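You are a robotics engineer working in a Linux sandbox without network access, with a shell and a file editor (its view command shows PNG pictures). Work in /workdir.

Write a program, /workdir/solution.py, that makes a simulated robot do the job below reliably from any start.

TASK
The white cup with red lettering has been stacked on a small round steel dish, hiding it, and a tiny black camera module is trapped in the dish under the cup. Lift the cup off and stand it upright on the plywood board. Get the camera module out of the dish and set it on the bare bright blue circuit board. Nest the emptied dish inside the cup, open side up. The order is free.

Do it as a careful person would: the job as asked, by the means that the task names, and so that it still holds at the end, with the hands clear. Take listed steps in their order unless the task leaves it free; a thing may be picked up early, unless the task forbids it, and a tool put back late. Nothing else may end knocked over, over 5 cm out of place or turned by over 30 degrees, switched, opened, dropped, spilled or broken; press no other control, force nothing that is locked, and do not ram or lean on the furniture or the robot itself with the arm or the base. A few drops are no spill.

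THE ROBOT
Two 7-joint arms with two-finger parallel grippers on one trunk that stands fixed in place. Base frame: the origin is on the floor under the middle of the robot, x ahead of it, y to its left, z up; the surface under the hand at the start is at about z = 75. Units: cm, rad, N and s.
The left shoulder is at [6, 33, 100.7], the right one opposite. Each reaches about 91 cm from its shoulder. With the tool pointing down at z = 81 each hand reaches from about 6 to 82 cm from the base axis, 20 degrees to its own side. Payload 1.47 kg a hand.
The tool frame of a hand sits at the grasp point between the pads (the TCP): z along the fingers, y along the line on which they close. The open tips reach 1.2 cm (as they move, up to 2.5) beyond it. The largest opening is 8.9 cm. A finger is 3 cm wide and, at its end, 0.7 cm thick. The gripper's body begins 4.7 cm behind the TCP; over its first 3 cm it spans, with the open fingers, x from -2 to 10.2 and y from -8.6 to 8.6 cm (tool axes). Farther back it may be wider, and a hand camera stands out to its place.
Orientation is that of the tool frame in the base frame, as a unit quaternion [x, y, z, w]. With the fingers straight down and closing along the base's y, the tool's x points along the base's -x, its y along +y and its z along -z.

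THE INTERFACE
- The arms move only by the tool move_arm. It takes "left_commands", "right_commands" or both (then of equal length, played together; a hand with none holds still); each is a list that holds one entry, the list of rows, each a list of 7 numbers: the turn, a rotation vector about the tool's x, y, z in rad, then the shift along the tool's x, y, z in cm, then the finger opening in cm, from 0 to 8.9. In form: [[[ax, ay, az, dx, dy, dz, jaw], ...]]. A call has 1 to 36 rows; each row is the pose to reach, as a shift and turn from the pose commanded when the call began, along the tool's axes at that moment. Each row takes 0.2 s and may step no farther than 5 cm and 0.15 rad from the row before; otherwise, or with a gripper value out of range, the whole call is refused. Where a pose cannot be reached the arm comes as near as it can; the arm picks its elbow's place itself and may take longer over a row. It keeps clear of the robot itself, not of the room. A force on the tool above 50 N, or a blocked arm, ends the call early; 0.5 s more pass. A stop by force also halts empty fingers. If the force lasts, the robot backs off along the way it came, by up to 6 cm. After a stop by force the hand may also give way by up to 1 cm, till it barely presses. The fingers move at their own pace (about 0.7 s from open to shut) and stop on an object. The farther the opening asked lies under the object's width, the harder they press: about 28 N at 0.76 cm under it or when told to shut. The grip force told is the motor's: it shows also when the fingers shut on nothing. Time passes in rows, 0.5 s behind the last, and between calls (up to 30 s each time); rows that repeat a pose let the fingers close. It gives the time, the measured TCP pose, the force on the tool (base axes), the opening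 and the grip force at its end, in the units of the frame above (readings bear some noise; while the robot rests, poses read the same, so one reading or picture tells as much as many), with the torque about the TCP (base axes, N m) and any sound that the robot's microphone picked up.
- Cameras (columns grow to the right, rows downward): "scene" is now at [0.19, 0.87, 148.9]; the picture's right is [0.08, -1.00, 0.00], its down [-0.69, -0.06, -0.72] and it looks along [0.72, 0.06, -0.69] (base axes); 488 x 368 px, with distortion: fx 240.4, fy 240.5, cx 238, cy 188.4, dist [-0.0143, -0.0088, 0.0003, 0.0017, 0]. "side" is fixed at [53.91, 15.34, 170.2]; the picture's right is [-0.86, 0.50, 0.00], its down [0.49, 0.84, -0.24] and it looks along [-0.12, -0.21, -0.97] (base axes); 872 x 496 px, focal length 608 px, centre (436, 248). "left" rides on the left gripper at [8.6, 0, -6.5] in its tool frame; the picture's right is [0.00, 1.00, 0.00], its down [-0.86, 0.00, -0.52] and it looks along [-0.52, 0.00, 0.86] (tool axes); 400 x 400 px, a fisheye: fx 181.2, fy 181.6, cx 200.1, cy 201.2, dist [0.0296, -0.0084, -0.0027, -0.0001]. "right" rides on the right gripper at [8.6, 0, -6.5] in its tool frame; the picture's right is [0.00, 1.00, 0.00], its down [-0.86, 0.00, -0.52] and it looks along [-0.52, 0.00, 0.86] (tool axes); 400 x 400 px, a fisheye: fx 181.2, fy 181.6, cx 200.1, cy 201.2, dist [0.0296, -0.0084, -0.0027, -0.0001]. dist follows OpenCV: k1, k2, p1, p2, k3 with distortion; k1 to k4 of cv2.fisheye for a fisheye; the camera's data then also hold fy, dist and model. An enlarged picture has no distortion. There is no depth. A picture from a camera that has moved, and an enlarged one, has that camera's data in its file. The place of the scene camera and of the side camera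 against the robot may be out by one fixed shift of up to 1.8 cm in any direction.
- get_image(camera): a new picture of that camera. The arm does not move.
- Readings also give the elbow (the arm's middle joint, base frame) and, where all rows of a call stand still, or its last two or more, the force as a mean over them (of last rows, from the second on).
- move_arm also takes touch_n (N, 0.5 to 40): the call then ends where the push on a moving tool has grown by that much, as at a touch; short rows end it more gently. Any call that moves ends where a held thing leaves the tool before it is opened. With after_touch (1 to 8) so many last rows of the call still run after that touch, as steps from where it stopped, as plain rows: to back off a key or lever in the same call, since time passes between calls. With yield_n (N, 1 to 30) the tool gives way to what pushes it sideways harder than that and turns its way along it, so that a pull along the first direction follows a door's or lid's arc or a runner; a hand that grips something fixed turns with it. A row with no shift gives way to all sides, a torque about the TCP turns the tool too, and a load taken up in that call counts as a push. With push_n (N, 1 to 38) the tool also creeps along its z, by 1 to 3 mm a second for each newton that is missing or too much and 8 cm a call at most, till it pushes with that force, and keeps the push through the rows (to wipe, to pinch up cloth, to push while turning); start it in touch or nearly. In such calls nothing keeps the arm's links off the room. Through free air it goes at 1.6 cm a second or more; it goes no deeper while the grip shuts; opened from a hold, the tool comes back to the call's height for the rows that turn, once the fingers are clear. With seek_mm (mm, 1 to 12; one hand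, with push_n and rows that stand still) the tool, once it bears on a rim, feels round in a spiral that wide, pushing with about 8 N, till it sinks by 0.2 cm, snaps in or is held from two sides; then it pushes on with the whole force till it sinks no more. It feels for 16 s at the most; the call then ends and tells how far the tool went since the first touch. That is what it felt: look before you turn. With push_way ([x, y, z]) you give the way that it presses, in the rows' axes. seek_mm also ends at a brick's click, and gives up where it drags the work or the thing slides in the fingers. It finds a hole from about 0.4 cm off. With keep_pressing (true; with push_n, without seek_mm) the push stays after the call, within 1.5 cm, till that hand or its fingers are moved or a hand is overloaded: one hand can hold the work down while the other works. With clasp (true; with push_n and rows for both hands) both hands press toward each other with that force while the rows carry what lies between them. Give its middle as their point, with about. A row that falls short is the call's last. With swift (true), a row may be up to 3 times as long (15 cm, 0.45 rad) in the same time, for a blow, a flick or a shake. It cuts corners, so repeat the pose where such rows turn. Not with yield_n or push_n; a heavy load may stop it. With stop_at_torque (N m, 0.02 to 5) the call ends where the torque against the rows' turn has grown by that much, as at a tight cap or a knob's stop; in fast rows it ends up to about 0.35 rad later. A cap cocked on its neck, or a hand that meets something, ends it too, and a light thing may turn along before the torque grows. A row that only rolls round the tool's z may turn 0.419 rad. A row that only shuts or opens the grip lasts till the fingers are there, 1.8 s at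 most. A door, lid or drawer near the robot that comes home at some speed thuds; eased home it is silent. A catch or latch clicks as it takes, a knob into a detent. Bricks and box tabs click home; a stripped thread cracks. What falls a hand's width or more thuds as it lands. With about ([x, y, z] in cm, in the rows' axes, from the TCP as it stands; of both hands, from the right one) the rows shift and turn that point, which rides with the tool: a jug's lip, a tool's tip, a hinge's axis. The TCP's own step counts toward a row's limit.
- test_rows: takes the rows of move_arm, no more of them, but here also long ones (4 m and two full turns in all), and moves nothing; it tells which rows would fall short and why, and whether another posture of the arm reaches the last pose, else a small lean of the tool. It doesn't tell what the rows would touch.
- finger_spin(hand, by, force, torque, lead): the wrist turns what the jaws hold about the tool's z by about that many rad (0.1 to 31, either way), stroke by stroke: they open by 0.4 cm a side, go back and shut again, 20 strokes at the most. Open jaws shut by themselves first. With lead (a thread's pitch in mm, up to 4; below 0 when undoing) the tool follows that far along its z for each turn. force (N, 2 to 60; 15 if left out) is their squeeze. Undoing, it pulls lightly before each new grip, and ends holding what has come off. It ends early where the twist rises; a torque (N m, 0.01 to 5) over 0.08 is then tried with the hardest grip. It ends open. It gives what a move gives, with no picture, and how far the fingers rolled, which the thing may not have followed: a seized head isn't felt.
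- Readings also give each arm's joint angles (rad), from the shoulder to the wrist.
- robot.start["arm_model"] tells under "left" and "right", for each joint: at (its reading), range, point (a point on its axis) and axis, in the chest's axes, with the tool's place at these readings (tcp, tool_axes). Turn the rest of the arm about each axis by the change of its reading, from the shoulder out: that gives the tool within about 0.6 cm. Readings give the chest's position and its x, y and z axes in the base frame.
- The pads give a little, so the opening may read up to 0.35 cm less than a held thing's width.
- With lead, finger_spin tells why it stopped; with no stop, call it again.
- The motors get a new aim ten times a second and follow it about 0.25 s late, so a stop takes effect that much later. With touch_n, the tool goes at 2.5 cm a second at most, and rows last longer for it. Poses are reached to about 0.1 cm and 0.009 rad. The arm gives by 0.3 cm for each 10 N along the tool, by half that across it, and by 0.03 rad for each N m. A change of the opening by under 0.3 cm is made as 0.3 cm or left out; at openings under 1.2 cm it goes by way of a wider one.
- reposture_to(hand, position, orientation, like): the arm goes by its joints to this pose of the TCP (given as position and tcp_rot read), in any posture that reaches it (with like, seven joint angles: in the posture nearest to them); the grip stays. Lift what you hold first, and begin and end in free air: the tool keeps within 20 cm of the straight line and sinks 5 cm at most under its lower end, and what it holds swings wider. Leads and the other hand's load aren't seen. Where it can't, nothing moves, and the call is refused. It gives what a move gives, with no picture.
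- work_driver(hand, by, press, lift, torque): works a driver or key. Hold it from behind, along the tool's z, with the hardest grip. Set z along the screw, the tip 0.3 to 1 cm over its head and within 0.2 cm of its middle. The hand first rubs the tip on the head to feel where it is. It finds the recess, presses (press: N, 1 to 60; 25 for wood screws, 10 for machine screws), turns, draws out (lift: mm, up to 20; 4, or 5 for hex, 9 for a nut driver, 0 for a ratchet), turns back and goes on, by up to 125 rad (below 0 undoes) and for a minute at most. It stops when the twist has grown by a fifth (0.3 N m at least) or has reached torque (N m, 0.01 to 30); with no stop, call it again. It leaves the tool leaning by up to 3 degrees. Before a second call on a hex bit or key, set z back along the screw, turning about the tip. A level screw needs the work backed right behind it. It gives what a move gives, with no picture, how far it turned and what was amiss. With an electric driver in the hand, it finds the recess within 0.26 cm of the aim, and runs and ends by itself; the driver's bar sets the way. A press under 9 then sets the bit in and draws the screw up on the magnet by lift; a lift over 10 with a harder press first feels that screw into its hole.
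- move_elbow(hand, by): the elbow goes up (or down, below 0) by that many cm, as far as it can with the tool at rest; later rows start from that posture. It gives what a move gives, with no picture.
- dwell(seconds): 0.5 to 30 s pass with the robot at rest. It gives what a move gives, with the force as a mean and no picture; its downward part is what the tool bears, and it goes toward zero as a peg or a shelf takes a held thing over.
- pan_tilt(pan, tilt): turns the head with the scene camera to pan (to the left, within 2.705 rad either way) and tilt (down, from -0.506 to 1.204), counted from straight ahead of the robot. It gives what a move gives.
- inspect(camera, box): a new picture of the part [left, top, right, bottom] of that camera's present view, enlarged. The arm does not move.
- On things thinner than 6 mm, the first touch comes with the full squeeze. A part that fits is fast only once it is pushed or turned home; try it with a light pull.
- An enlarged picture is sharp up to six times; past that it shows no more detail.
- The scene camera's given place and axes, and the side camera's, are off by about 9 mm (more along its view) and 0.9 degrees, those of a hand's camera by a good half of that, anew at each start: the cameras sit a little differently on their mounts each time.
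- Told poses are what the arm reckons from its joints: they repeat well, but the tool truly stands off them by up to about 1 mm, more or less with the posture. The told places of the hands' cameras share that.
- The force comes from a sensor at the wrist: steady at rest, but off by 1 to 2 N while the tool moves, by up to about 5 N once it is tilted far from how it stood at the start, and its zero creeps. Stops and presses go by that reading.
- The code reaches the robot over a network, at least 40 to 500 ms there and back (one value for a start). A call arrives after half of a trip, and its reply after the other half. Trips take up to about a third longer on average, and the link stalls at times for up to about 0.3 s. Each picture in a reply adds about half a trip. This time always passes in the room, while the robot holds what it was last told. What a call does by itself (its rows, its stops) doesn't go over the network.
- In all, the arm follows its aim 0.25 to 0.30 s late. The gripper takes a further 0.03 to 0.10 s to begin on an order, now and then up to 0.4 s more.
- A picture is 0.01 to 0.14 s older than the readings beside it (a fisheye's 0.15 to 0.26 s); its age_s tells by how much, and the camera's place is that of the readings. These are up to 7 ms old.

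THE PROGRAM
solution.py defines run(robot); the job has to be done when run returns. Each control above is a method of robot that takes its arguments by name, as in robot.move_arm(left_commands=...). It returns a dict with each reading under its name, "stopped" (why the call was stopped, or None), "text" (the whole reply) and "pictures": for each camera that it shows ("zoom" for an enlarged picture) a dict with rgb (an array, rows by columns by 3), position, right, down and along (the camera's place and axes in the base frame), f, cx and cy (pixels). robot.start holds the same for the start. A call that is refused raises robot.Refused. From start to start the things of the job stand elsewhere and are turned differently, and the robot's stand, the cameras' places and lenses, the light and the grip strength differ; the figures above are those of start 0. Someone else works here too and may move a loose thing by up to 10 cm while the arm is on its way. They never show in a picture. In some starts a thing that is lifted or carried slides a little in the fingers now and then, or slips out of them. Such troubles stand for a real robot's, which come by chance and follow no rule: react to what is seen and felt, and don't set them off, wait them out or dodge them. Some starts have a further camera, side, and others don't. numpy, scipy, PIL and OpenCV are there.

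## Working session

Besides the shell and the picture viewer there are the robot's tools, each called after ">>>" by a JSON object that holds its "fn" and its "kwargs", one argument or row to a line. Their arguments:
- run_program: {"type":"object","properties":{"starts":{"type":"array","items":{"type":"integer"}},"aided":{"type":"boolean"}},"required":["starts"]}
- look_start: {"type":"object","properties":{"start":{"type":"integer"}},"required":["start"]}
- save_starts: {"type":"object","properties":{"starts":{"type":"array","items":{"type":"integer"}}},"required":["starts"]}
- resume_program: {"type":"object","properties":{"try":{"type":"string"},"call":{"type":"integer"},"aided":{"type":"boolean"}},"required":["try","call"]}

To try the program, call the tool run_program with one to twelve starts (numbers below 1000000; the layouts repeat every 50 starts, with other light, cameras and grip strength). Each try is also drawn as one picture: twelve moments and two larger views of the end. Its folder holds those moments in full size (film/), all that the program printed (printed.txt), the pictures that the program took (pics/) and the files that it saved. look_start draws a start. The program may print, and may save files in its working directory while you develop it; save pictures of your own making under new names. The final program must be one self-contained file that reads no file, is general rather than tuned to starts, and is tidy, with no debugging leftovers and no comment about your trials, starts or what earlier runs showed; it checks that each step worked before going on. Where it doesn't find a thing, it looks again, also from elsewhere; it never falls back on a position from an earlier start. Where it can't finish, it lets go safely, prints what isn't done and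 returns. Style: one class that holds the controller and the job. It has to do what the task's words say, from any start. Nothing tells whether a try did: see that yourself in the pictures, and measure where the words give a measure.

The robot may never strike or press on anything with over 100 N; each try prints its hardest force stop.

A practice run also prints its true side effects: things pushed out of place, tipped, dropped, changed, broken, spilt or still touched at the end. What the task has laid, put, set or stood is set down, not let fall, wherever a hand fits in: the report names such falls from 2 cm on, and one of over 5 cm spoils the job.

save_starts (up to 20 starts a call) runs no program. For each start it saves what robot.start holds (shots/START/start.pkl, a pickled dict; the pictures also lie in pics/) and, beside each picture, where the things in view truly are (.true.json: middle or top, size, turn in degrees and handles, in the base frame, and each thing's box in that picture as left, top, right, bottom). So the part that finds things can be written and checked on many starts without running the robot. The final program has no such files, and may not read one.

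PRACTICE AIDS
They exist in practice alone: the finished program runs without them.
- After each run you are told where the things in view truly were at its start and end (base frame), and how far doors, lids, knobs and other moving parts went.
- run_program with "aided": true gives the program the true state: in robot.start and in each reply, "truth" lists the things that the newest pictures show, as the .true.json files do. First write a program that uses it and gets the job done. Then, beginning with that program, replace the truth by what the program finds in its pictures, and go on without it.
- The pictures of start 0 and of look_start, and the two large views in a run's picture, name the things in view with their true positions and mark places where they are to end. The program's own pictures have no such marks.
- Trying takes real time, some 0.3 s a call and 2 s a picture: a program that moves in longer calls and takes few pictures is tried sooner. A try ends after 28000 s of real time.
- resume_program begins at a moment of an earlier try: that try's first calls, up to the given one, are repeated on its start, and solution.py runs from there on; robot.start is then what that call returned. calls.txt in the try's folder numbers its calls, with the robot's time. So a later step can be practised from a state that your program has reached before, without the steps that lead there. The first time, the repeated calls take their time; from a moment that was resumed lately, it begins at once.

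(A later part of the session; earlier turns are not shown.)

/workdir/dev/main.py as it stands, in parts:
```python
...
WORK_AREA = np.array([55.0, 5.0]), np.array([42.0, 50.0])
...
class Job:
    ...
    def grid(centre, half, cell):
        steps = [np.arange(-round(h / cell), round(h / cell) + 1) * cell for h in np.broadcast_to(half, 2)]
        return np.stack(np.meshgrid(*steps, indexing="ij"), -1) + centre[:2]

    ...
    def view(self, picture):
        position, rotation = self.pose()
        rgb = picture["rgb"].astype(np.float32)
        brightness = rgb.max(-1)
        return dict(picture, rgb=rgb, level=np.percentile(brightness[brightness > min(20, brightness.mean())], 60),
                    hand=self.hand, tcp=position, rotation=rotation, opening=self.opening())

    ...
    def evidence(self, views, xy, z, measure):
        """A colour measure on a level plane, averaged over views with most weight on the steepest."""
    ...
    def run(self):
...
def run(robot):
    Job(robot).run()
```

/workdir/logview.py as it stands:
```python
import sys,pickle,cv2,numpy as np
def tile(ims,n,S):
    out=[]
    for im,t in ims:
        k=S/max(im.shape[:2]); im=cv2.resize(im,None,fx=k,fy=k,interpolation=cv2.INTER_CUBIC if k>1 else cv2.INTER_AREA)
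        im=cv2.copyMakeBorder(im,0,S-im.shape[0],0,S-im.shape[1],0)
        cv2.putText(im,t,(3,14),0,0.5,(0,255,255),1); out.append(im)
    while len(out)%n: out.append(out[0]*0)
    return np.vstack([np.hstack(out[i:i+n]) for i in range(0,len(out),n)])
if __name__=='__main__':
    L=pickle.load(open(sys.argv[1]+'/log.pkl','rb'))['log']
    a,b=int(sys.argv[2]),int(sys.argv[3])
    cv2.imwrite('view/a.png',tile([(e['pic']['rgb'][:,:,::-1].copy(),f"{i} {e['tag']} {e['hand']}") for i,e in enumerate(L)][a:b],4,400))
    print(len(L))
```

View /workdir/view/a.png

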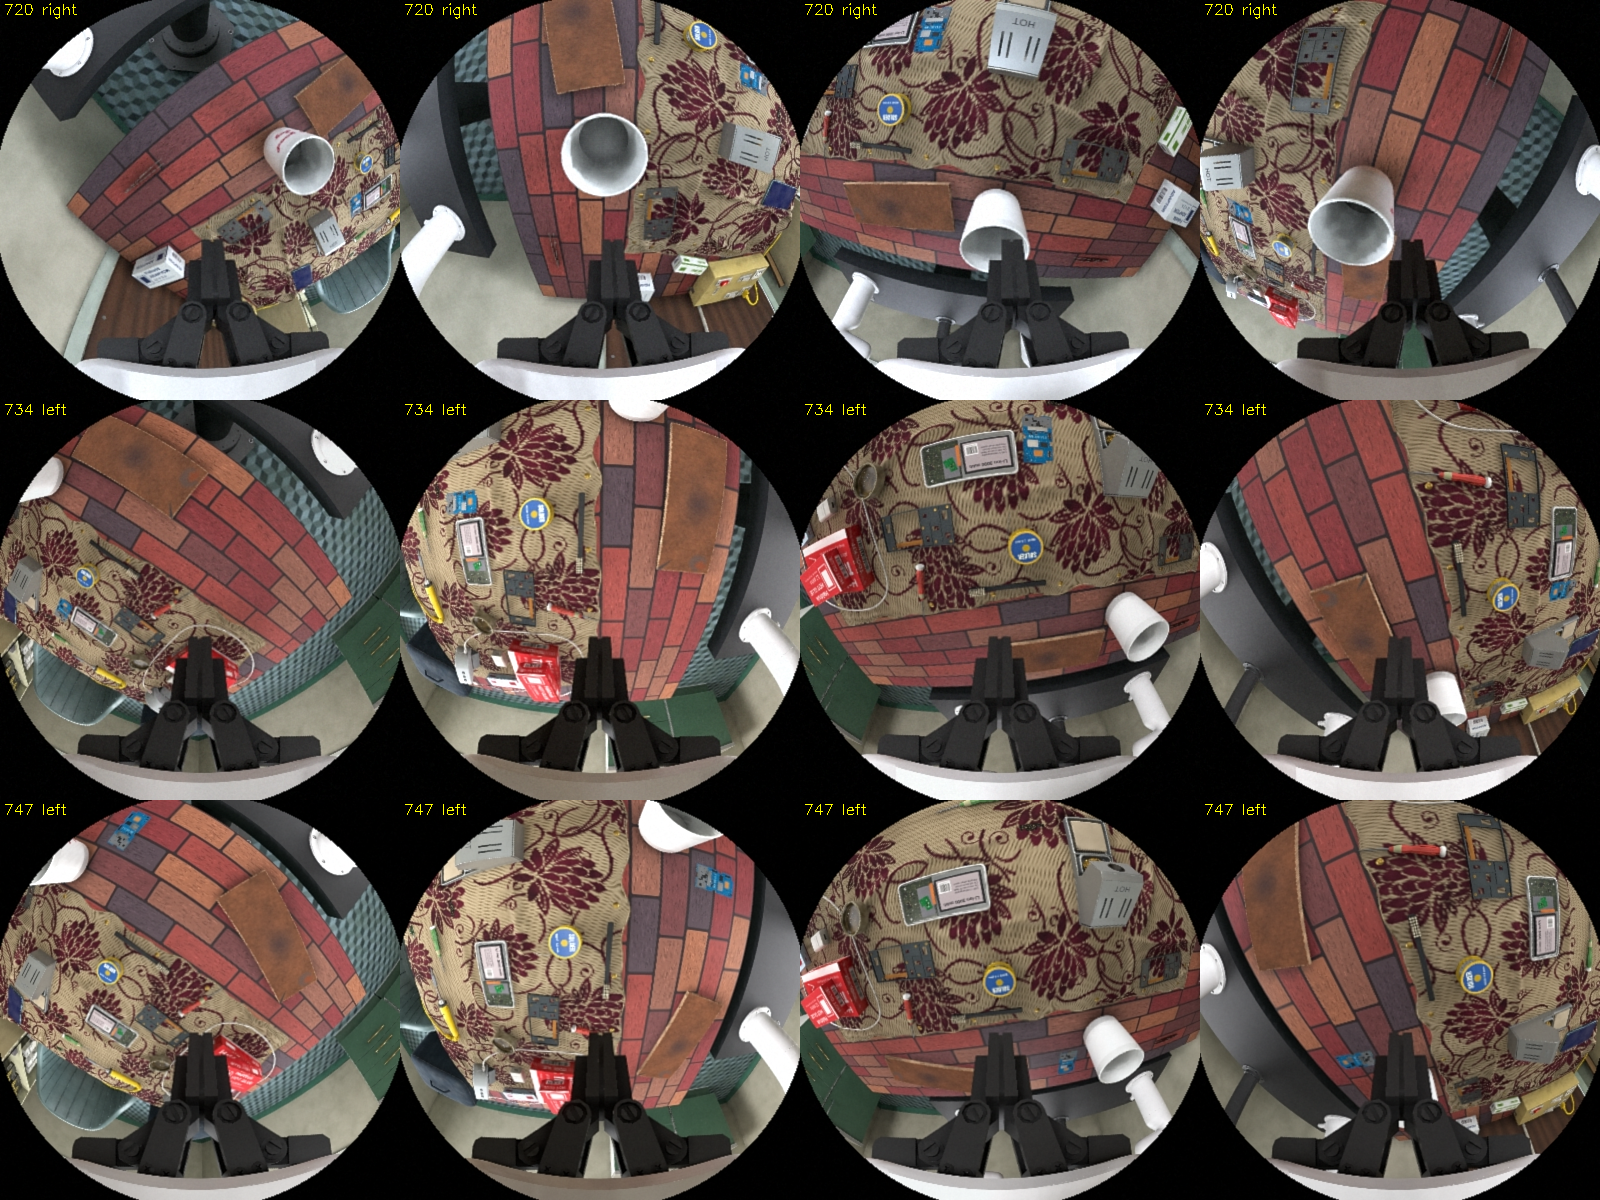

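```bash
cd /workdir; cat > dev/off2.py <<'E'
import sys,pickle,glob,numpy as np,cv2,os,importlib
sys.path.insert(0,'/workdir'); sys.path.insert(0,'/workdir/dev')
from scipy.spatial.transform import Rotation
from logview import tile
import main
from main import *
np.set_printoptions(precision=2, suppress=True, linewidth=200)
def load(run,cls=None):
    cls=cls or main.Job
    if not run.startswith('/'): run=sorted(glob.glob('/workdir/runs/'+run))[-1]
    d=pickle.load(open(run+'/log.pkl','rb')); s=cls.__new__(cls)
    s.nominal,s.mount,s.white=d['nominal'],d['mount'],d['white']
    s.state={}; s.load=None; s.looks=[]; s.area=s.grid(*WORK_AREA,0.3); s.things={}
    V=[]
    for e in d['log']:
        s.hand=h=e['hand']; s.state={h+'_position':e['pose'][0],h+'_tcp_rot':e['pose'][1],h+'_opening':e['opening']}
        v=s.view(e['pic']); v.update(tag=e['tag'],things=e['things'],truth=e['truth'],n=e['n']); V.append(v)
    s.surveyed=[v for v in V if v['tag'].startswith('survey')][-8:]
    return s,V
def u8(a): return np.clip(a,0,255).astype(np.uint8)
def bgr(a):
    a=u8(a); a=np.dstack([a]*3) if a.ndim==2 else a[:,:,::-1]
    return np.ascontiguousarray(a[::-1,::-1])
def show(ims,n,S,name='a'): cv2.imwrite(f'/workdir/view/{name}.png',tile([(bgr(a),t) for a,t in ims],n,S))
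def raw(ims,n,S,name='a'): cv2.imwrite(f'/workdir/view/{name}.png',tile([(u8(a)[:,:,::-1].copy(),t) for a,t in ims],n,S))
E
cat > t9.py <<'E'
import sys; sys.path.insert(0,'dev')
from off2 import *
for r in ('016_start720','016_start734','016_start747','016_start708'):
    s,V=load(r); print(r,s.white,s.mount)
E
python3 t9.py
```

```text
016_start720 {'left': array([1.02, 0.99, 0.99], dtype=float32), 'right': array([nan, nan, nan], dtype=float32)} {'left': array([-0.04, -0.1 , -0.73,  0.01, -0.  , -0.  ]), 'right': array([0., 0., 0., 0., 0., 0.])}
016_start734 {'left': array([nan, nan, nan], dtype=float32), 'right': array([1., 1., 1.])} {'left': array([0., 0., 0., 0., 0., 0.]), 'right': array([0., 0., 0., 0., 0., 0.])}
016_start747 {'left': array([nan, nan, nan], dtype=float32), 'right': array([1., 1., 1.])} {'left': array([0., 0., 0., 0., 0., 0.]), 'right': array([0., 0., 0., 0., 0., 0.])}
016_start708 {'left': array([1.02, 0.99, 0.99], dtype=float32), 'right': array([1.01, 0.99, 1.  ], dtype=float32)} {'left': array([ 0.69,  0.33, -1.54, -0.01,  0.01,  0.01]), 'right': array([ 0.01,  0.54, -0.45, -0.  ,  0.01, -0.  ])}
```

```bash
cd /workdir; for s in 739 704; do echo == $s; grep -B9 -A3 "Trouble: the .* is not in the fingers" runs/016_start$s/printed.txt | cut -c1-170; done
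```

```text
== 739
29 t=62.7 stand_cup/travel l [37.33, -16.14, 95.01] q=0.7,0.3,-0.6 F=[0.0, 0.0, -0.2] op=3.48 
30 t=64.1 stand_cup/travel/settle l [37.39, -16.05, 90.92] q=0.7,0.3,-0.6 F=[-0.1, -0.2, -0.4] op=3.48 
   SPOT stand_cup/approaches/still_there cup 0.81 [ 41.79 -16.93  86.9    0.  ] #12
32 t=67.3 stand_cup/lower l [37.34, -16.09, 86.89] q=0.7,0.3,-0.6 F=[0.1, 0.2, -0.2] op=3.48 
33 t=68.8 stand_cup/lower l [37.34, -16.11, 86.13] q=0.7,0.3,-0.6 F=[0.0, 0.3, -0.3] op=3.48 
34 t=70.3 stand_cup/grip/set_jaw l [37.41, -16.16, 86.3] q=0.7,0.3,-0.6 F=[0.8, 0.0, 2.3] op=0.65 
35 t=71.5 stand_cup/rise l [37.38, -16.08, 87.32] q=0.7,0.3,-0.6 F=[-0.1, 0.0, -1.2] op=0.65 
36 t=72.9 stand_cup/carry l [37.37, -16.17, 87.71] q=0.7,0.3,-0.6 F=[-0.1, -0.1, -1.2] op=0.65 
37 t=76.9 stand_cup/carry/settle l [31.53, 9.17, 87.84] q=0.5,0.2,-0.6 F=[0.2, -0.2, 0.3] op=0.0 stopped in row 17 (left hand): the held thing left the tool; the commande
Trouble: the cup is not in the fingers.
38 t=78.0 let_go/release/set_jaw l [31.51, 9.18, 87.83] q=0.5,0.2,-0.6 F=[-0.3, 0.0, -0.2] op=0.0 
39 t=79.4 let_go/rise l [31.49, 9.21, 95.01] q=0.5,0.2,-0.6 F=[0.1, 0.1, -0.5] op=0.0 
40 t=82.5 stand_cup/locate/sight/hover/travel l [38.28, 32.03, 94.97] q=0.5,-0.4,-2.2 F=[-0.1, -0.1, -0.2] op=3.48 
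--
86 t=151.5 set_module/rise r [41.61, -17.12, 80.18] q=-1.1,1.6,0.8 F=[-0.3, -0.1, 0.3] op=1.2 
87 t=155.4 set_module/carry r [41.6, -17.09, 88.07] q=-0.2,0.7,0.7 F=[-0.7, -0.2, 0.4] op=1.2 
88 t=160.9 set_module/carry/settle r [72.96, -5.67, 87.98] q=-2.2,2.3,1.4 F=[-0.6, 0.7, 0.3] op=1.2 
   SPOT set_module/approaches/still_there blue board 0.13 [72.82 -8.39 75.3   3.93] #30
90 t=163.4 set_module/approaches/locate/sight/hover/travel/rise r [72.95, -5.73, 94.96] q=-2.3,2.3,1.3 F=[-0.7, 0.4, 0.1] op=1.2 
91 t=169.0 set_module/approaches/locate/sight/hover/travel r [69.74, -13.23, 94.94] q=-2.5,2.6,-1.1 F=[-0.2, 0.1, 0.0] op=1.2 
   SPOT set_module/approaches/locate/sight blue board 0.58 [73.1  -5.16 75.3   4.45] #31
   SPOT set_module/approaches/locate/measure blue board 0.64 [73.15 -5.33 75.3   4.45] #32
94 t=174.6 set_module/carry/travel r [71.51, -7.22, 95.03] q=-2.2,2.1,0.8 F=[-0.7, 0.2, 0.1] op=0.0 stopped in row 20 (right hand): the held thing left the tool; the comm
Trouble: the camera module is not in the fingers.
95 t=175.6 let_go/release/set_jaw r [71.52, -7.22, 95.05] q=-2.2,2.1,0.8 F=[-0.3, 0.3, 0.0] op=0.0 
96 t=180.5 check_module/locate/sight/hover/travel r [69.73, -13.26, 94.98] q=-2.5,2.5,-1.1 F=[-0.4, 0.1, 0.0] op=0.0 
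97 t=184.9 check_module/locate/sight/hover/travel/raise_elbow r [69.78, -13.3, 94.93] q=0.3,0.0,-0.9 F=[-0.3, 0.1, -0.1] op=0.0 
== 704
   MAP 1.4 s
96 t=159.1 nest_dish/travel l [48.92, -11.96, 95.08] q=0.7,0.1,-0.7 F=[0.1, 0.0, -0.1] op=2.2 
97 t=161.0 nest_dish/travel/settle l [48.98, -11.9, 80.34] q=0.7,0.1,-0.7 F=[0.1, -0.1, -0.1] op=2.2 
   SPOT nest_dish/approaches/still_there dish 0.96 [ 51.72 -12.07  76.4    0.  ] #35
99 t=162.9 nest_dish/lower l [49.01, -11.9, 78.96] q=0.7,0.1,-0.7 F=[0.1, 0.0, 0.0] op=2.2 
100 t=165.8 nest_dish/lower l [48.91, -11.97, 77.91] q=0.7,0.1,-0.7 F=[0.1, -0.1, 0.4] op=2.2 TOUCH
101 t=167.1 nest_dish l [48.91, -11.97, 77.91] q=0.7,0.1,-0.7 F=[0.2, 0.0, 0.1] op=2.2 
102 t=168.3 nest_dish/grip/set_jaw l [48.97, -11.93, 78.22] q=0.7,0.1,-0.7 F=[-0.1, 0.4, 3.4] op=0.96 
103 t=169.8 nest_dish/carry l [48.95, -11.92, 80.58] q=0.7,0.1,-0.7 F=[0.3, 0.1, 0.2] op=0.0 stopped in row 5 (left hand): the held thing left the tool; the commanded pos
Trouble: the dish is not in the fingers.
104 t=170.9 let_go/release/set_jaw l [48.93, -11.91, 80.54] q=0.7,0.1,-0.7 F=[0.3, 0.1, -0.2] op=0.0 
105 t=172.7 let_go/rise l [48.86, -11.87, 95.11] q=0.7,0.1,-0.7 F=[0.2, -0.1, -0.1] op=0.0 
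106 t=176.2 nest_dish/locate/sight/hover/travel l [36.76, 33.05, 94.9] q=0.3,-0.2,-0.8 F=[0.1, -0.4, -0.1] op=2.2 
--
114 t=185.9 nest_dish/travel l [48.82, -11.86, 95.02] q=0.7,0.1,-0.7 F=[-0.1, 0.0, -0.2] op=2.2 
115 t=187.8 nest_dish/travel/settle l [48.75, -11.82, 80.28] q=0.7,0.1,-0.7 F=[0.0, -0.1, 0.0] op=2.2 
   SPOT nest_dish/approaches/still_there dish 0.96 [ 51.59 -12.    76.4    0.  ] #40
117 t=189.7 nest_dish/lower l [48.79, -11.88, 78.95] q=0.7,0.1,-0.7 F=[0.1, -0.1, -0.1] op=2.2 
118 t=192.7 nest_dish/lower l [48.83, -11.89, 77.91] q=0.7,0.1,-0.7 F=[-0.2, 0.0, 0.6] op=2.2 TOUCH
119 t=194.0 nest_dish l [48.84, -11.89, 77.91] q=0.7,0.1,-0.7 F=[0.0, -0.1, 0.1] op=2.2 
120 t=195.2 nest_dish/grip/set_jaw l [48.92, -11.96, 78.21] q=0.7,0.1,-0.7 F=[-0.3, 0.3, 3.4] op=0.96 
121 t=197.9 nest_dish/carry l [48.85, -11.91, 82.32] q=0.7,0.1,-0.7 F=[0.3, 0.0, -0.4] op=0.68 
122 t=199.4 nest_dish/carry/settle l [47.45, -4.92, 82.42] q=0.7,0.1,-0.7 F=[-0.1, -0.2, 0.0] op=0.0 stopped in row 5 (left hand): the held thing left the tool; the comma
Trouble: the dish is not in the fingers.
123 t=200.4 let_go/release/set_jaw l [47.44, -4.92, 82.42] q=0.7,0.1,-0.7 F=[0.1, -0.2, 0.0] op=0.0 
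124 t=202.3 let_go/rise l [47.41, -4.9, 94.97] q=0.7,0.1,-0.7 F=[0.3, -0.1, -0.1] op=0.0 
125 t=205.3 nest_dish/locate/sight/hover/travel l [36.74, 33.13, 94.92] q=0.3,-0.3,-0.9 F=[0.4, -0.3, -0.2] op=2.2 
--
136 t=219.0 nest_dish/travel/settle l [48.09, -8.93, 80.34] q=0.7,0.1,-0.7 F=[0.1, -0.2, 0.0] op=2.2 
   SPOT nest_dish/approaches/still_there dish 0.92 [50.87 -8.94 76.4   0.  ] #45
138 t=221.0 nest_dish/lower l [48.08, -8.85, 78.94] q=0.7,0.1,-0.7 F=[0.2, -0.2, -0.1] op=2.2 
139 t=223.8 nest_dish/lower l [48.08, -8.82, 77.93] q=0.7,0.1,-0.7 F=[0.4, -0.1, 0.1] op=2.2 TOUCH
140 t=225.0 nest_dish l [48.07, -8.82, 77.93] q=0.7,0.1,-0.7 F=[0.3, -0.2, 0.2] op=2.2 
141 t=226.3 nest_dish/grip/set_jaw l [48.14, -8.88, 78.18] q=0.7,0.1,-0.7 F=[-0.4, 0.4, 3.6] op=0.96 
142 t=228.9 nest_dish/carry l [48.18, -8.85, 82.34] q=0.7,0.1,-0.7 F=[0.2, -0.1, -0.5] op=0.68 
143 t=232.4 nest_dish/carry/settle l [44.57, 9.38, 82.63] q=0.6,-0.0,-0.8 F=[0.3, -0.2, -0.2] op=0.68 
144 t=234.2 nest_dish/rise l [44.57, 9.37, 90.62] q=0.5,0.0,-0.8 F=[0.4, -0.3, -0.1] op=0.0 stopped in row 6 (left hand): the held thing left the tool; the commanded pose
Trouble: the dish is not in the fingers.
145 t=235.2 let_go/release/set_jaw l [44.57, 9.37, 90.62] q=0.5,0.0,-0.8 F=[0.2, -0.3, -0.2] op=0.0 
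146 t=236.7 let_go/rise l [44.5, 9.37, 94.97] q=0.5,0.0,-0.8 F=[0.2, -0.1, -0.2] op=0.0 
147 t=239.1 nest_dish/locate/sight/hover/travel l [36.73, 33.16, 95.02] q=0.2,-0.2,-0.9 F=[0.2, -0.3, -0.1] op=2.2 
```

```bash
cd /workdir; for s in 730 102; do echo == $s; grep -B9 -A3 "Trouble: the .* is not in the fingers" runs/016_start$s/printed.txt | cut -c1-170; done; echo == 741; grep -E "SPOT|CIRCLE" runs/016_start741/printed.txt | head -24; echo == 710;  grep -E "SPOT|CIRCLE" runs/016_start710/printed.txt | head -34
```

```text
== 730
   MAP 1.3 s
96 t=173.7 nest_dish/travel l [49.13, -16.65, 94.98] q=0.9,-0.0,-0.8 F=[0.0, 0.1, -0.1] op=2.2 
97 t=175.6 nest_dish/travel/settle l [49.0, -16.76, 80.14] q=0.9,-0.0,-0.8 F=[0.0, -0.1, 0.0] op=2.2 
   SPOT nest_dish/approaches/still_there dish 0.90 [ 51.67 -17.07  76.4    0.  ] #35
99 t=177.7 nest_dish/lower l [49.14, -16.75, 78.77] q=0.9,-0.0,-0.8 F=[-0.1, -0.2, -0.1] op=2.2 
100 t=180.5 nest_dish/lower l [49.04, -16.72, 77.92] q=0.9,-0.0,-0.8 F=[-0.2, 0.0, 0.7] op=2.2 TOUCH
101 t=181.8 nest_dish l [49.05, -16.73, 77.92] q=0.9,-0.0,-0.8 F=[-0.1, 0.1, 0.2] op=2.2 
102 t=183.6 nest_dish/grip/set_jaw l [49.14, -16.72, 78.32] q=0.9,-0.0,-0.8 F=[-0.9, 0.7, 3.8] op=0.94 
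103 t=185.3 nest_dish/carry l [49.08, -16.66, 81.33] q=0.9,-0.0,-0.8 F=[-0.1, 0.1, 0.3] op=0.0 stopped in row 6 (left hand): the held thing left the tool; the commanded p
Trouble: the dish is not in the fingers.
104 t=186.4 let_go/release/set_jaw l [49.08, -16.65, 81.3] q=0.9,-0.0,-0.8 F=[-0.3, -0.1, 0.0] op=0.0 
105 t=188.4 let_go/rise l [49.03, -16.63, 95.05] q=0.9,-0.0,-0.8 F=[-0.1, 0.0, 0.0] op=0.0 
106 t=192.3 nest_dish/locate/sight/hover/travel l [38.01, 36.03, 94.97] q=0.4,-0.4,-0.8 F=[0.0, -0.4, 0.0] op=2.2 
== 102
88 t=147.2 nest_dish/travel/settle l [44.04, -11.72, 80.19] q=0.8,0.1,-0.7 F=[0.0, -0.1, -0.1] op=2.19 
   SPOT nest_dish/approaches/still_there dish 0.92 [ 46.7  -11.97  76.4    0.  ] #33
90 t=149.2 nest_dish/lower l [43.94, -11.78, 78.88] q=0.8,0.1,-0.7 F=[0.1, -0.1, -0.2] op=2.19 
91 t=152.1 nest_dish/lower l [44.05, -11.72, 77.92] q=0.8,0.1,-0.7 F=[0.0, -0.4, 0.5] op=2.19 TOUCH
92 t=153.4 nest_dish l [44.05, -11.72, 77.92] q=0.8,0.1,-0.7 F=[0.0, -0.1, 0.0] op=2.19 
93 t=154.7 nest_dish/grip/set_jaw l [44.13, -11.75, 78.2] q=0.8,0.1,-0.7 F=[-0.4, 0.7, 3.4] op=0.96 
94 t=157.4 nest_dish/carry l [44.03, -11.75, 82.48] q=0.7,0.1,-0.7 F=[0.0, 0.0, -0.2] op=0.72 
95 t=161.5 nest_dish/carry/settle l [40.94, 11.87, 82.7] q=0.5,0.0,-0.8 F=[0.4, -0.5, -0.5] op=0.72 
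96 t=163.6 nest_dish/rise l [41.01, 11.84, 92.13] q=0.5,0.0,-0.8 F=[0.1, 0.2, -0.1] op=0.0 stopped in row 7 (left hand): the held thing left the tool; the commanded pose 
Trouble: the dish is not in the fingers.
97 t=164.7 let_go/release/set_jaw l [41.0, 11.84, 92.12] q=0.5,0.0,-0.8 F=[0.0, 0.1, 0.0] op=0.0 
98 t=166.0 let_go/rise l [40.99, 11.83, 94.95] q=0.5,0.0,-0.8 F=[-0.1, -0.2, -0.2] op=0.0 
99 t=168.5 nest_dish/locate/sight/hover/travel l [33.25, 35.71, 95.04] q=0.2,-0.2,-0.9 F=[-0.1, -0.3, -0.1] op=2.19 
== 741
   SPOT survey cup 0.85 [ 46.6 -16.9  86.9   0. ] #7
   SPOT survey plywood 0.75 [32.5   2.   75.9   1.36] #7
   SPOT survey blue board 0.44 [ 73.9  -22.9   75.3    2.98] #7
   SPOT stand_cup/locate/sight plywood 0.94 [32.5   2.   75.9   1.36] #8
   SPOT stand_cup/locate/measure plywood 0.97 [32.5   2.   75.9   1.36] #9
   SPOT stand_cup/locate/sight cup 1.00 [ 46.76 -16.9   86.9    0.  ] #10
   CIRCLE stand_cup/locate/measure 1.00 [ 46.82 -17.06  87.05   0.  ] #11
   SPOT stand_cup/approaches/still_there cup 0.68 [ 46.92 -16.86  86.9    0.  ] #12
   SPOT stand_cup/approaches/still_there plywood 0.63 [32.67  2.17 75.9   1.36] #13
   SPOT check_cup/locate/sight plywood 0.65 [34.09  1.32 75.9   1.2 ] #14
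   SPOT check_cup/locate/measure plywood 0.65 [34.09  1.32 75.9   1.2 ] #15
   SPOT check_cup/locate/sight cup 1.00 [32.56  2.   86.2   0.  ] #16
   CIRCLE check_cup/locate/measure 1.00 [32.64  1.9  86.51  0.  ] #17
   SPOT stand_cup/locate/sight plywood 0.66 [34.09  1.32 75.9   1.2 ] #18
   SPOT stand_cup/locate/measure plywood 0.62 [34.09  1.32 75.9   1.2 ] #19
   SPOT stand_cup/locate/sight cup 1.00 [32.64  1.9  86.2   0.  ] #20
   CIRCLE stand_cup/locate/measure 1.00 [32.63  1.9  86.51  0.  ] #21
   SPOT stand_cup/approaches/still_there cup 0.63 [32.73  1.99 86.2   0.  ] #22
   SPOT stand_cup/approaches/still_there plywood 0.47 [32.57  1.99 75.9   1.36] #23
   SPOT stand_cup/approaches/locate/sight plywood 0.90 [32.5   1.77 75.9   1.36] #24
   SPOT stand_cup/approaches/locate/measure plywood 0.89 [32.5   1.9  75.9   1.36] #25
   SPOT stand_cup/approaches/still_there plywood 0.45 [32.67  2.07 75.9   1.36] #26
   SPOT check_cup/locate/sight plywood 0.65 [34.09  1.45 75.9   1.2 ] #27
   SPOT check_cup/locate/measure plywood 0.65 [34.09  1.32 75.9   1.2 ] #28
== 710
   SPOT survey cup 0.81 [ 51.7 -11.8  86.9   0. ] #7
   SPOT survey plywood 0.92 [40.9   9.2  75.9   0.16] #7
   SPOT survey blue board 0.43 [41.2  -5.5  75.3   2.25] #7
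   SPOT stand_cup/locate/sight plywood 0.91 [40.9   9.2  75.9   0.16] #8
   SPOT stand_cup/locate/measure plywood 0.93 [41.03  9.2  75.9   0.16] #9
   SPOT stand_cup/locate/sight cup 1.00 [ 52.01 -11.96  86.9    0.  ] #10
   CIRCLE stand_cup/locate/measure 0.99 [ 51.93 -11.99  86.98   0.  ] #11
   SPOT stand_cup/approaches/still_there cup 0.67 [ 52.03 -11.79  86.9    0.  ] #12
   SPOT stand_cup/approaches/still_there plywood 0.57 [41.03  9.03 75.9   0.16] #13
   SPOT check_cup/locate/sight plywood 0.56 [40.58  9.88 75.9   0.31] #14
   SPOT check_cup/locate/measure plywood 0.54 [40.58 10.01 75.9   0.31] #15
   SPOT check_cup/locate/sight cup 1.00 [46.21  9.92 86.2   0.  ] #16
   CIRCLE check_cup/locate/measure 1.00 [46.16  9.95 86.45  0.  ] #17
   SPOT stand_cup/locate/sight plywood 0.58 [40.8   9.79 75.9   0.31] #18
   SPOT stand_cup/locate/measure plywood 0.55 [40.67  9.79 75.9   0.31] #19
   SPOT stand_cup/locate/sight cup 1.00 [46.16  9.95 86.2   0.  ] #20
   CIRCLE stand_cup/locate/measure 1.00 [46.19  9.96 86.44  0.  ] #21
   SPOT stand_cup/approaches/still_there cup 0.68 [45.89 10.15 86.9   0.  ] #22
   SPOT stand_cup/approaches/still_there plywood 0.55 [32.21 14.69 75.9   1.73] #23
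   SPOT stand_cup/approaches/locate/sight plywood 0.93 [41.13  9.33 75.9   0.16] #24
   SPOT stand_cup/approaches/locate/measure plywood 0.93 [41.    9.2  75.9   0.16] #25
   SPOT stand_cup/approaches/still_there plywood 0.56 [41.    9.03 75.9   0.16] #26
   SPOT check_cup/locate/sight plywood 0.58 [40.54  9.88 75.9   0.31] #27
   SPOT check_cup/locate/measure plywood 0.55 [40.67 10.01 75.9   0.31] #28
   SPOT check_cup/locate/sight cup 1.00 [46.01  9.97 86.2   0.  ] #29
   CIRCLE check_cup/locate/measure 1.00 [46.11  9.94 86.45  0.  ] #30
   SPOT stand_cup/locate/sight plywood 0.56 [40.67  9.79 75.9   0.31] #31
   SPOT stand_cup/locate/measure plywood 0.58 [40.67  9.92 75.9   0.31] #32
   SPOT stand_cup/locate/sight cup 1.00 [46.11  9.94 86.2   0.  ] #33
   CIRCLE stand_cup/locate/measure 1.00 [46.1   9.92 86.43  0.  ] #34
   SPOT stand_cup/approaches/still_there cup 0.66 [45.81 10.22 86.9   0.  ] #35
   SPOT stand_cup/approaches/still_there plywood 0.58 [32.21 14.82 75.9   1.73] #36
   SPOT stand_cup/approaches/locate/sight plywood 0.92 [40.9   9.24 75.9   0.16] #37
   SPOT stand_cup/approaches/locate/measure plywood 0.91 [41.03  9.24 75.9   0.16] #38
```

```bash
cd /workdir; grep -nE "blue board" runs/016_start710/printed.txt | head -8 | cut -c1-150; grep -nE "SPOT|CIRCLE|Trouble" runs/016_start102/printed.txt | sed -n 33,48p | cut -c1-150; sed -n '/t=13[0-9]/,/t=151/p' runs/016_start739/printed.txt | cut -c1-130;
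```

```text
18:   SPOT survey blue board 0.43 [41.2  -5.5  75.3   2.25] #7
191:   SPOT set_module/locate/sight blue board 0.48 [41.2  -5.5  75.3   2.25] #70
192:   SPOT set_module/locate/measure blue board 0.45 [41.31 -5.5  75.3   2.25] #71
209:   SPOT set_module/approaches/still_there blue board 0.39 [43.09 -5.69 75.3   1.62] #77
212:   SPOT set_module/approaches/locate/sight blue board 0.47 [41.16 -5.5  75.3   2.25] #78
213:   SPOT set_module/approaches/locate/measure blue board 0.45 [41.27 -5.5  75.3   2.25] #79
222:   SPOT check_module/locate/sight blue board 0.44 [41.27 -5.5  75.3   2.25] #80
223:   SPOT check_module/locate/measure blue board 0.43 [41.27 -5.39 75.3   2.25] #81
105:   CIRCLE nest_dish/locate/measure 0.94 [38.97 11.41 72.37  0.  ] #37
107:   SPOT nest_dish/locate/sight dish 0.70 [39.07 11.29 75.2   0.  ] #38
109:   CIRCLE nest_dish/locate/measure 0.92 [38.98 11.43 72.27  0.  ] #39
111:   SPOT nest_dish/locate/sight dish 0.68 [39.18 11.22 75.2   0.  ] #40
113:   CIRCLE nest_dish/locate/measure 0.94 [38.94 11.41 72.33  0.  ] #41
115:   SPOT nest_dish/locate/sight dish 0.52 [39.05 11.54 75.2   0.  ] #42
117:   CIRCLE nest_dish/locate/measure 0.84 [38.96 11.38 72.27  0.  ] #43
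119:   SPOT nest_dish/locate/sight dish 0.51 [39.19 11.18 75.2   0.  ] #44
121:   CIRCLE nest_dish/locate/measure 0.97 [39.   11.42 72.29  0.  ] #45
123:   SPOT nest_dish/locate/sight dish 0.64 [38.9  11.36 75.2   0.  ] #46
125:   CIRCLE nest_dish/locate/measure 0.89 [39.02 11.36 72.2   0.  ] #47
127:   SPOT nest_dish/locate/sight dish 0.38 [ 28.25 -16.99  77.3    0.  ] #48
129:   SPOT nest_dish/locate/sight dish 0.59 [39.18 11.33 75.2   0.  ] #49
131:   CIRCLE nest_dish/locate/measure 0.92 [38.97 11.38 72.23  0.  ] #50
133:   SPOT nest_dish/locate/sight dish 0.57 [39.18 11.17 75.2   0.  ] #51
136:   CIRCLE nest_dish/locate/measure 0.93 [39.   11.42 72.29  0.  ] #52
72 t=131.3 set_module/locate/locate/sight/hover/travel r [38.59, -24.96, 95.05] q=0.9,-0.6,-0.7 F=[-0.4, 0.1, 0.0] op=2.2 
73 t=132.8 set_module/locate/locate/sight/hover/travel/raise_elbow r [38.55, -24.93, 95.01] q=0.3,-0.1,-0.9 F=[-0.5, 0.0, -0.1] op
74 t=134.1 set_module/locate/locate/sight/hover/travel/settle r [38.67, -24.93, 95.04] q=0.3,-0.1,-0.9 F=[-0.2, 0.0, 0.2] op=2.2 
   SPOT set_module/locate/locate/sight dish 0.99 [ 41.79 -16.83  76.4    0.  ] #25
   CIRCLE set_module/locate/locate/measure 1.00 [ 41.74 -17.    76.49   0.  ] #26
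   SPOT set_module/locate/sight camera module 0.85 [ 41.74 -17.11  76.1    1.52] #27
   SPOT set_module/locate/measure camera module 0.89 [ 41.76 -17.08  76.1    0.  ] #28
   MAP 1.4 s
79 t=141.0 set_module/travel r [41.57, -17.06, 95.03] q=0.0,0.5,0.5 F=[-0.6, -0.2, 0.0] op=2.2 
80 t=142.9 set_module/travel/settle r [41.61, -17.05, 80.5] q=-1.0,1.6,0.8 F=[-0.6, -0.1, 0.3] op=2.2 
   SPOT set_module/approaches/still_there/still_there dish 0.45 [ 41.91 -17.    76.4    0.  ] #29
82 t=144.9 set_module/lower r [41.63, -17.05, 79.11] q=-1.2,1.7,0.9 F=[-0.7, -0.1, 0.5] op=2.2 
83 t=147.4 set_module/lower r [41.58, -17.1, 78.31] q=-1.3,1.8,0.9 F=[-0.8, -0.2, 1.1] op=2.2 TOUCH
84 t=148.6 set_module r [41.58, -17.09, 78.42] q=-1.3,1.8,0.9 F=[-0.7, 0.0, 0.6] op=2.2 
85 t=150.1 set_module/grip/set_jaw r [41.59, -17.09, 78.42] q=-1.3,1.8,0.9 F=[-0.6, 0.0, 0.5] op=1.2 
86 t=151.5 set_module/rise r [41.61, -17.12, 80.18] q=-1.1,1.6,0.8 F=[-0.3, -0.1, 0.3] op=1.2 
```

```bash
cd /workdir; cat > t9.py <<'E'
import sys; sys.path.insert(0,'dev')
from off2 import *
ims=[]
for r,ids in (('016_start710',(14,23,71,77)),('016_start739',(29,30,33,34)),('016_start102',(36,37,38,39)),('016_start741',(13,14,23,26))):
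    s,V=load(r); print(r,s.white)
    ims+=[(V[i]['rgb'],f"{r[-3:]} {i} {V[i]['tag']}") for i in ids]
raw(ims,4,400)
E
python3 t9.py
```

```text
016_start710 {'left': array([1.02, 0.99, 0.99], dtype=float32), 'right': array([1., 1., 1.], dtype=float32)}
016_start739 {'left': array([1.02, 0.99, 1.  ], dtype=float32), 'right': array([1.01, 0.99, 1.  ], dtype=float32)}
016_start102 {'left': array([1.  , 0.99, 1.01], dtype=float32), 'right': array([1.04, 0.99, 0.96], dtype=float32)}
016_start741 {'left': array([1.02, 0.99, 0.99], dtype=float32), 'right': array([1.04, 0.99, 0.97], dtype=float32)}
```

View /workdir/view/a.png

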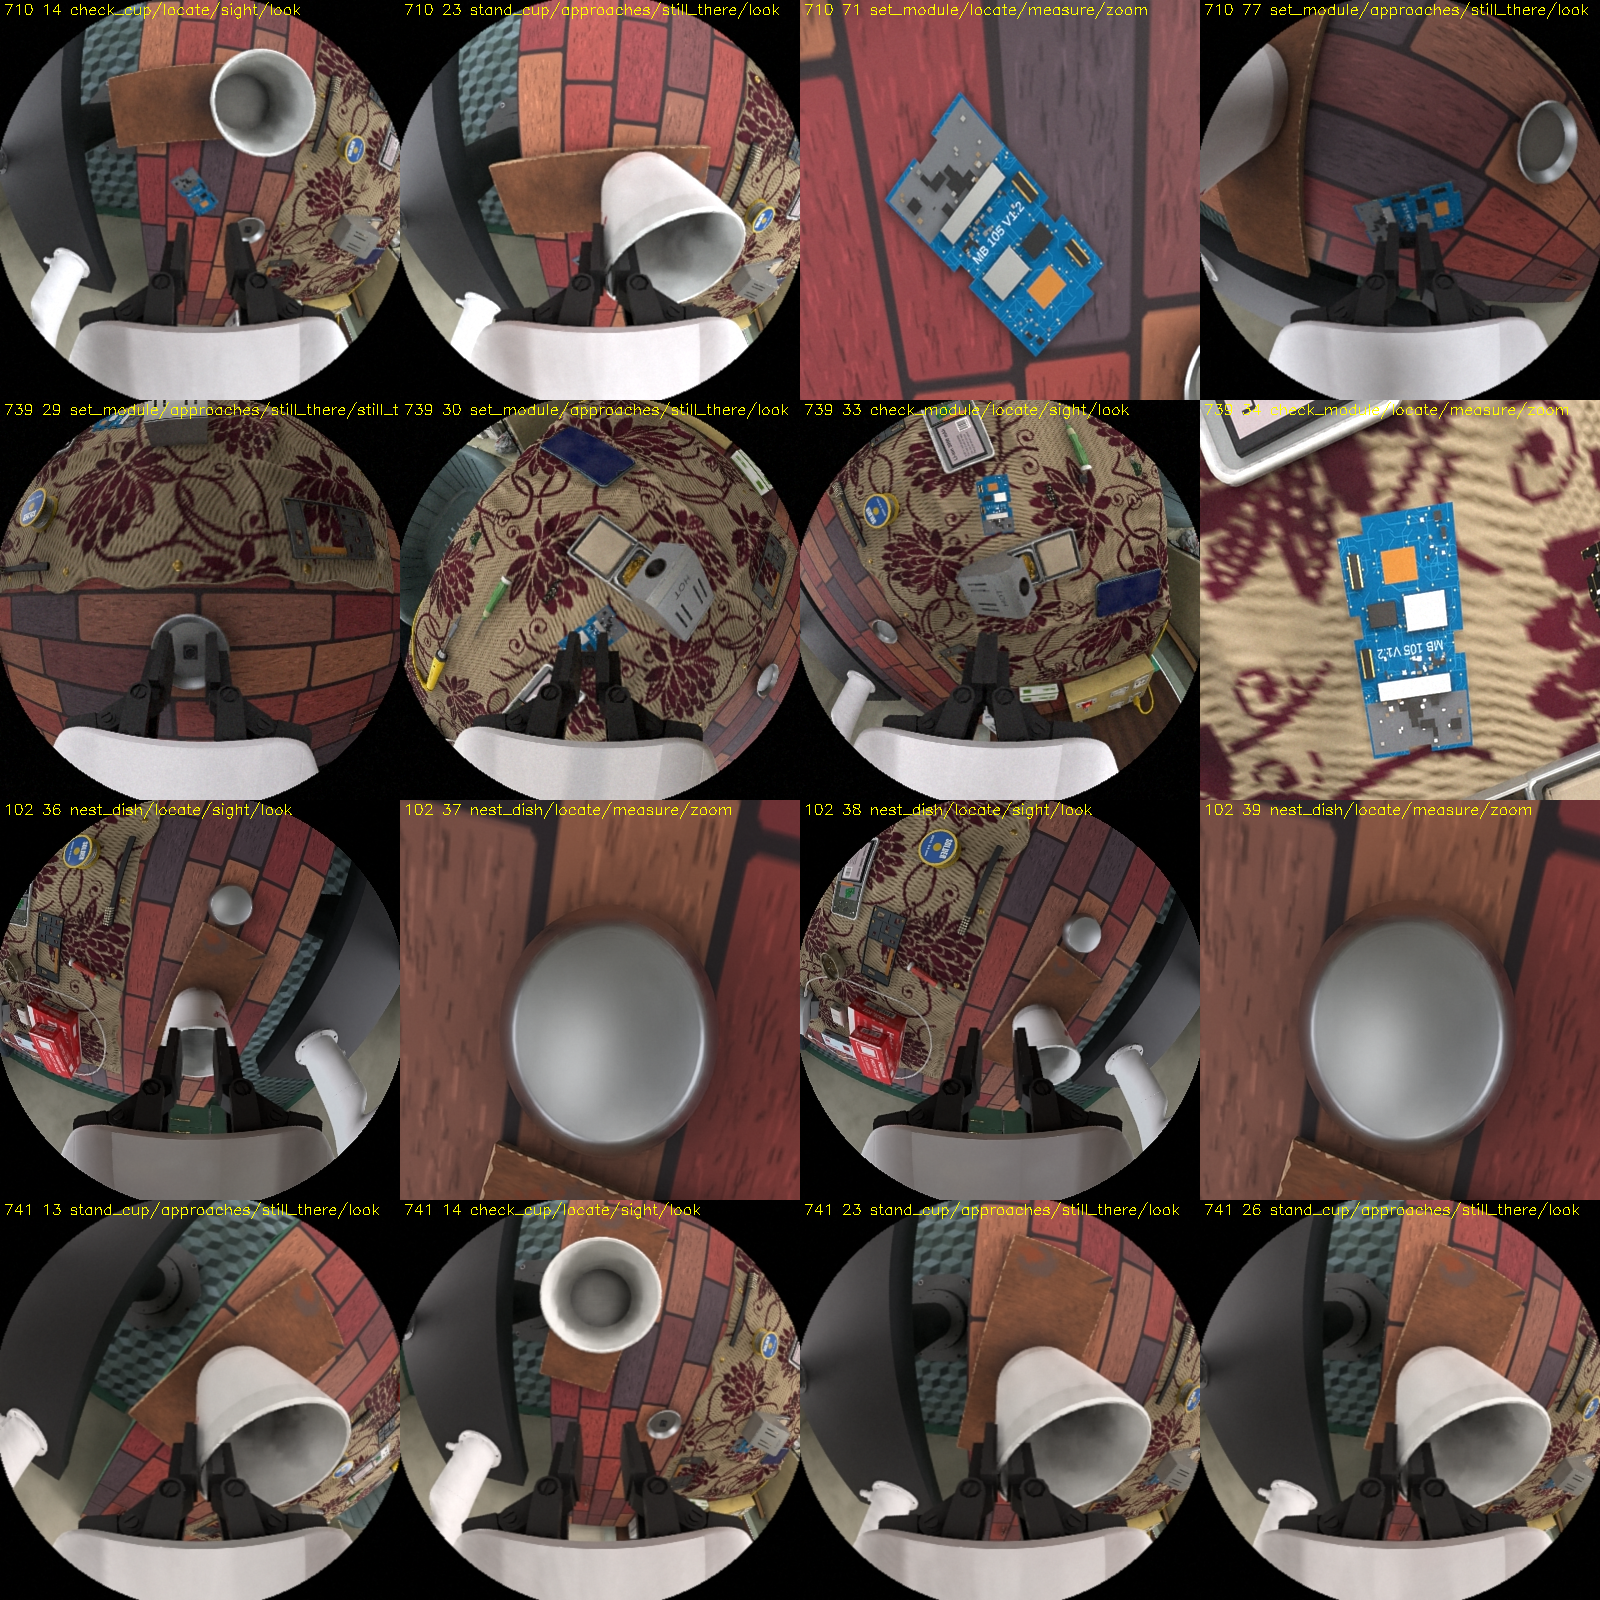

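```bash
cd /workdir; cat > t9.py <<'E'
import sys; sys.path.insert(0,'dev')
from off2 import *
ims=[]
for r in ('016_start739','016_start704','016_start730','016_start741','016_start374','016_start708'):
    s,V=load(r); d=pickle.load(open(f'runs/{r}/log.pkl','rb'))
    n=[i for i,v in enumerate(V) if v['tag'].startswith('set_module/approaches')][0]
    k=sum(1 for l in open(f'runs/{r}/printed.txt').read().split('set_module/approaches')[0].split('\n') if 'MAP' in l)-1
    H=d['maps'][k].astype(float)-75
    rgb=np.dstack([np.exp(s.evidence(s.surveyed,s.area,75,lambda c:c[...,i]))*110 for i in range(3)])
    rgb[...,1]+=H*14
    ims.append((rgb,r))
show(ims,3,530)
E
python3 t9.py; grep -h "carry" runs/016_start{374,704,708,730,733,741}/printed.txt | grep set_module | cut -c1-100
```

```text
74 t=133.2 set_module/carry r [41.63, -11.99, 86.76] q=-0.5,1.1,1.3 F=[-0.1, 0.1, -0.9] op=1.22 
75 t=138.3 set_module/carry/settle r [71.2, -1.49, 86.79] q=-2.2,2.4,1.5 F=[-0.3, -0.5, -0.4] op=1.2
81 t=153.6 set_module/carry/travel r [70.8, -1.65, 94.98] q=-2.1,2.0,1.3 F=[-0.1, -0.5, -0.2] op=1.2
82 t=155.3 set_module/carry/travel/settle r [71.16, -1.41, 89.94] q=-2.1,2.0,1.3 F=[-0.2, -0.5, -0.3
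77 t=126.6 set_module/carry r [51.83, -11.99, 80.59] q=0.4,0.0,0.4 F=[-0.5, 0.0, -0.2] op=1.2 
78 t=132.2 set_module/carry/settle r [67.47, -10.6, 80.66] q=0.0,0.5,-2.1 F=[-0.2, 0.4, 0.3] op=1.2 
67 t=134.0 set_module/carry/settle l [56.44, -5.15, 80.07] q=0.8,-0.3,0.1 F=[0.2, -0.1, 0.0] op=1.2 
69 t=126.2 set_module/carry r [51.38, -17.07, 84.7] q=0.3,-0.0,1.9 F=[-0.5, 0.6, 0.0] op=1.19 
70 t=131.8 set_module/carry/settle r [83.47, -5.75, 84.63] q=0.2,0.3,0.7 F=[-0.2, 0.0, -0.1] op=1.19
71 t=133.1 set_module/carry/settle r [83.38, -5.55, 84.68] q=0.2,0.3,0.8 F=[0.0, 0.2, 0.0] op=1.19 
77 t=141.3 set_module/carry/travel r [83.37, -5.6, 95.06] q=0.2,0.4,0.6 F=[-0.4, 0.0, -0.2] op=1.19 
78 t=143.6 set_module/carry/travel/settle r [83.28, -5.61, 84.24] q=0.2,0.3,0.8 F=[0.0, 0.2, -0.3] o
73 t=120.1 set_module/carry/settle r [41.8, -7.34, 79.87] q=0.7,-0.0,-0.0 F=[0.0, -0.3, 0.0] op=1.2 
74 t=121.3 set_module/carry/settle r [41.9, -7.36, 80.0] q=0.7,-0.0,-0.0 F=[-0.1, -0.2, 0.0] op=1.2 
190 t=251.4 set_module/carry r [46.86, -17.1, 82.59] q=0.4,0.0,0.4 F=[-0.1, 0.1, 0.0] op=1.21 
191 t=255.8 set_module/carry/settle r [73.05, -22.68, 82.58] q=0.3,-0.3,1.7 F=[-0.1, 0.1, -0.1] op=1
```

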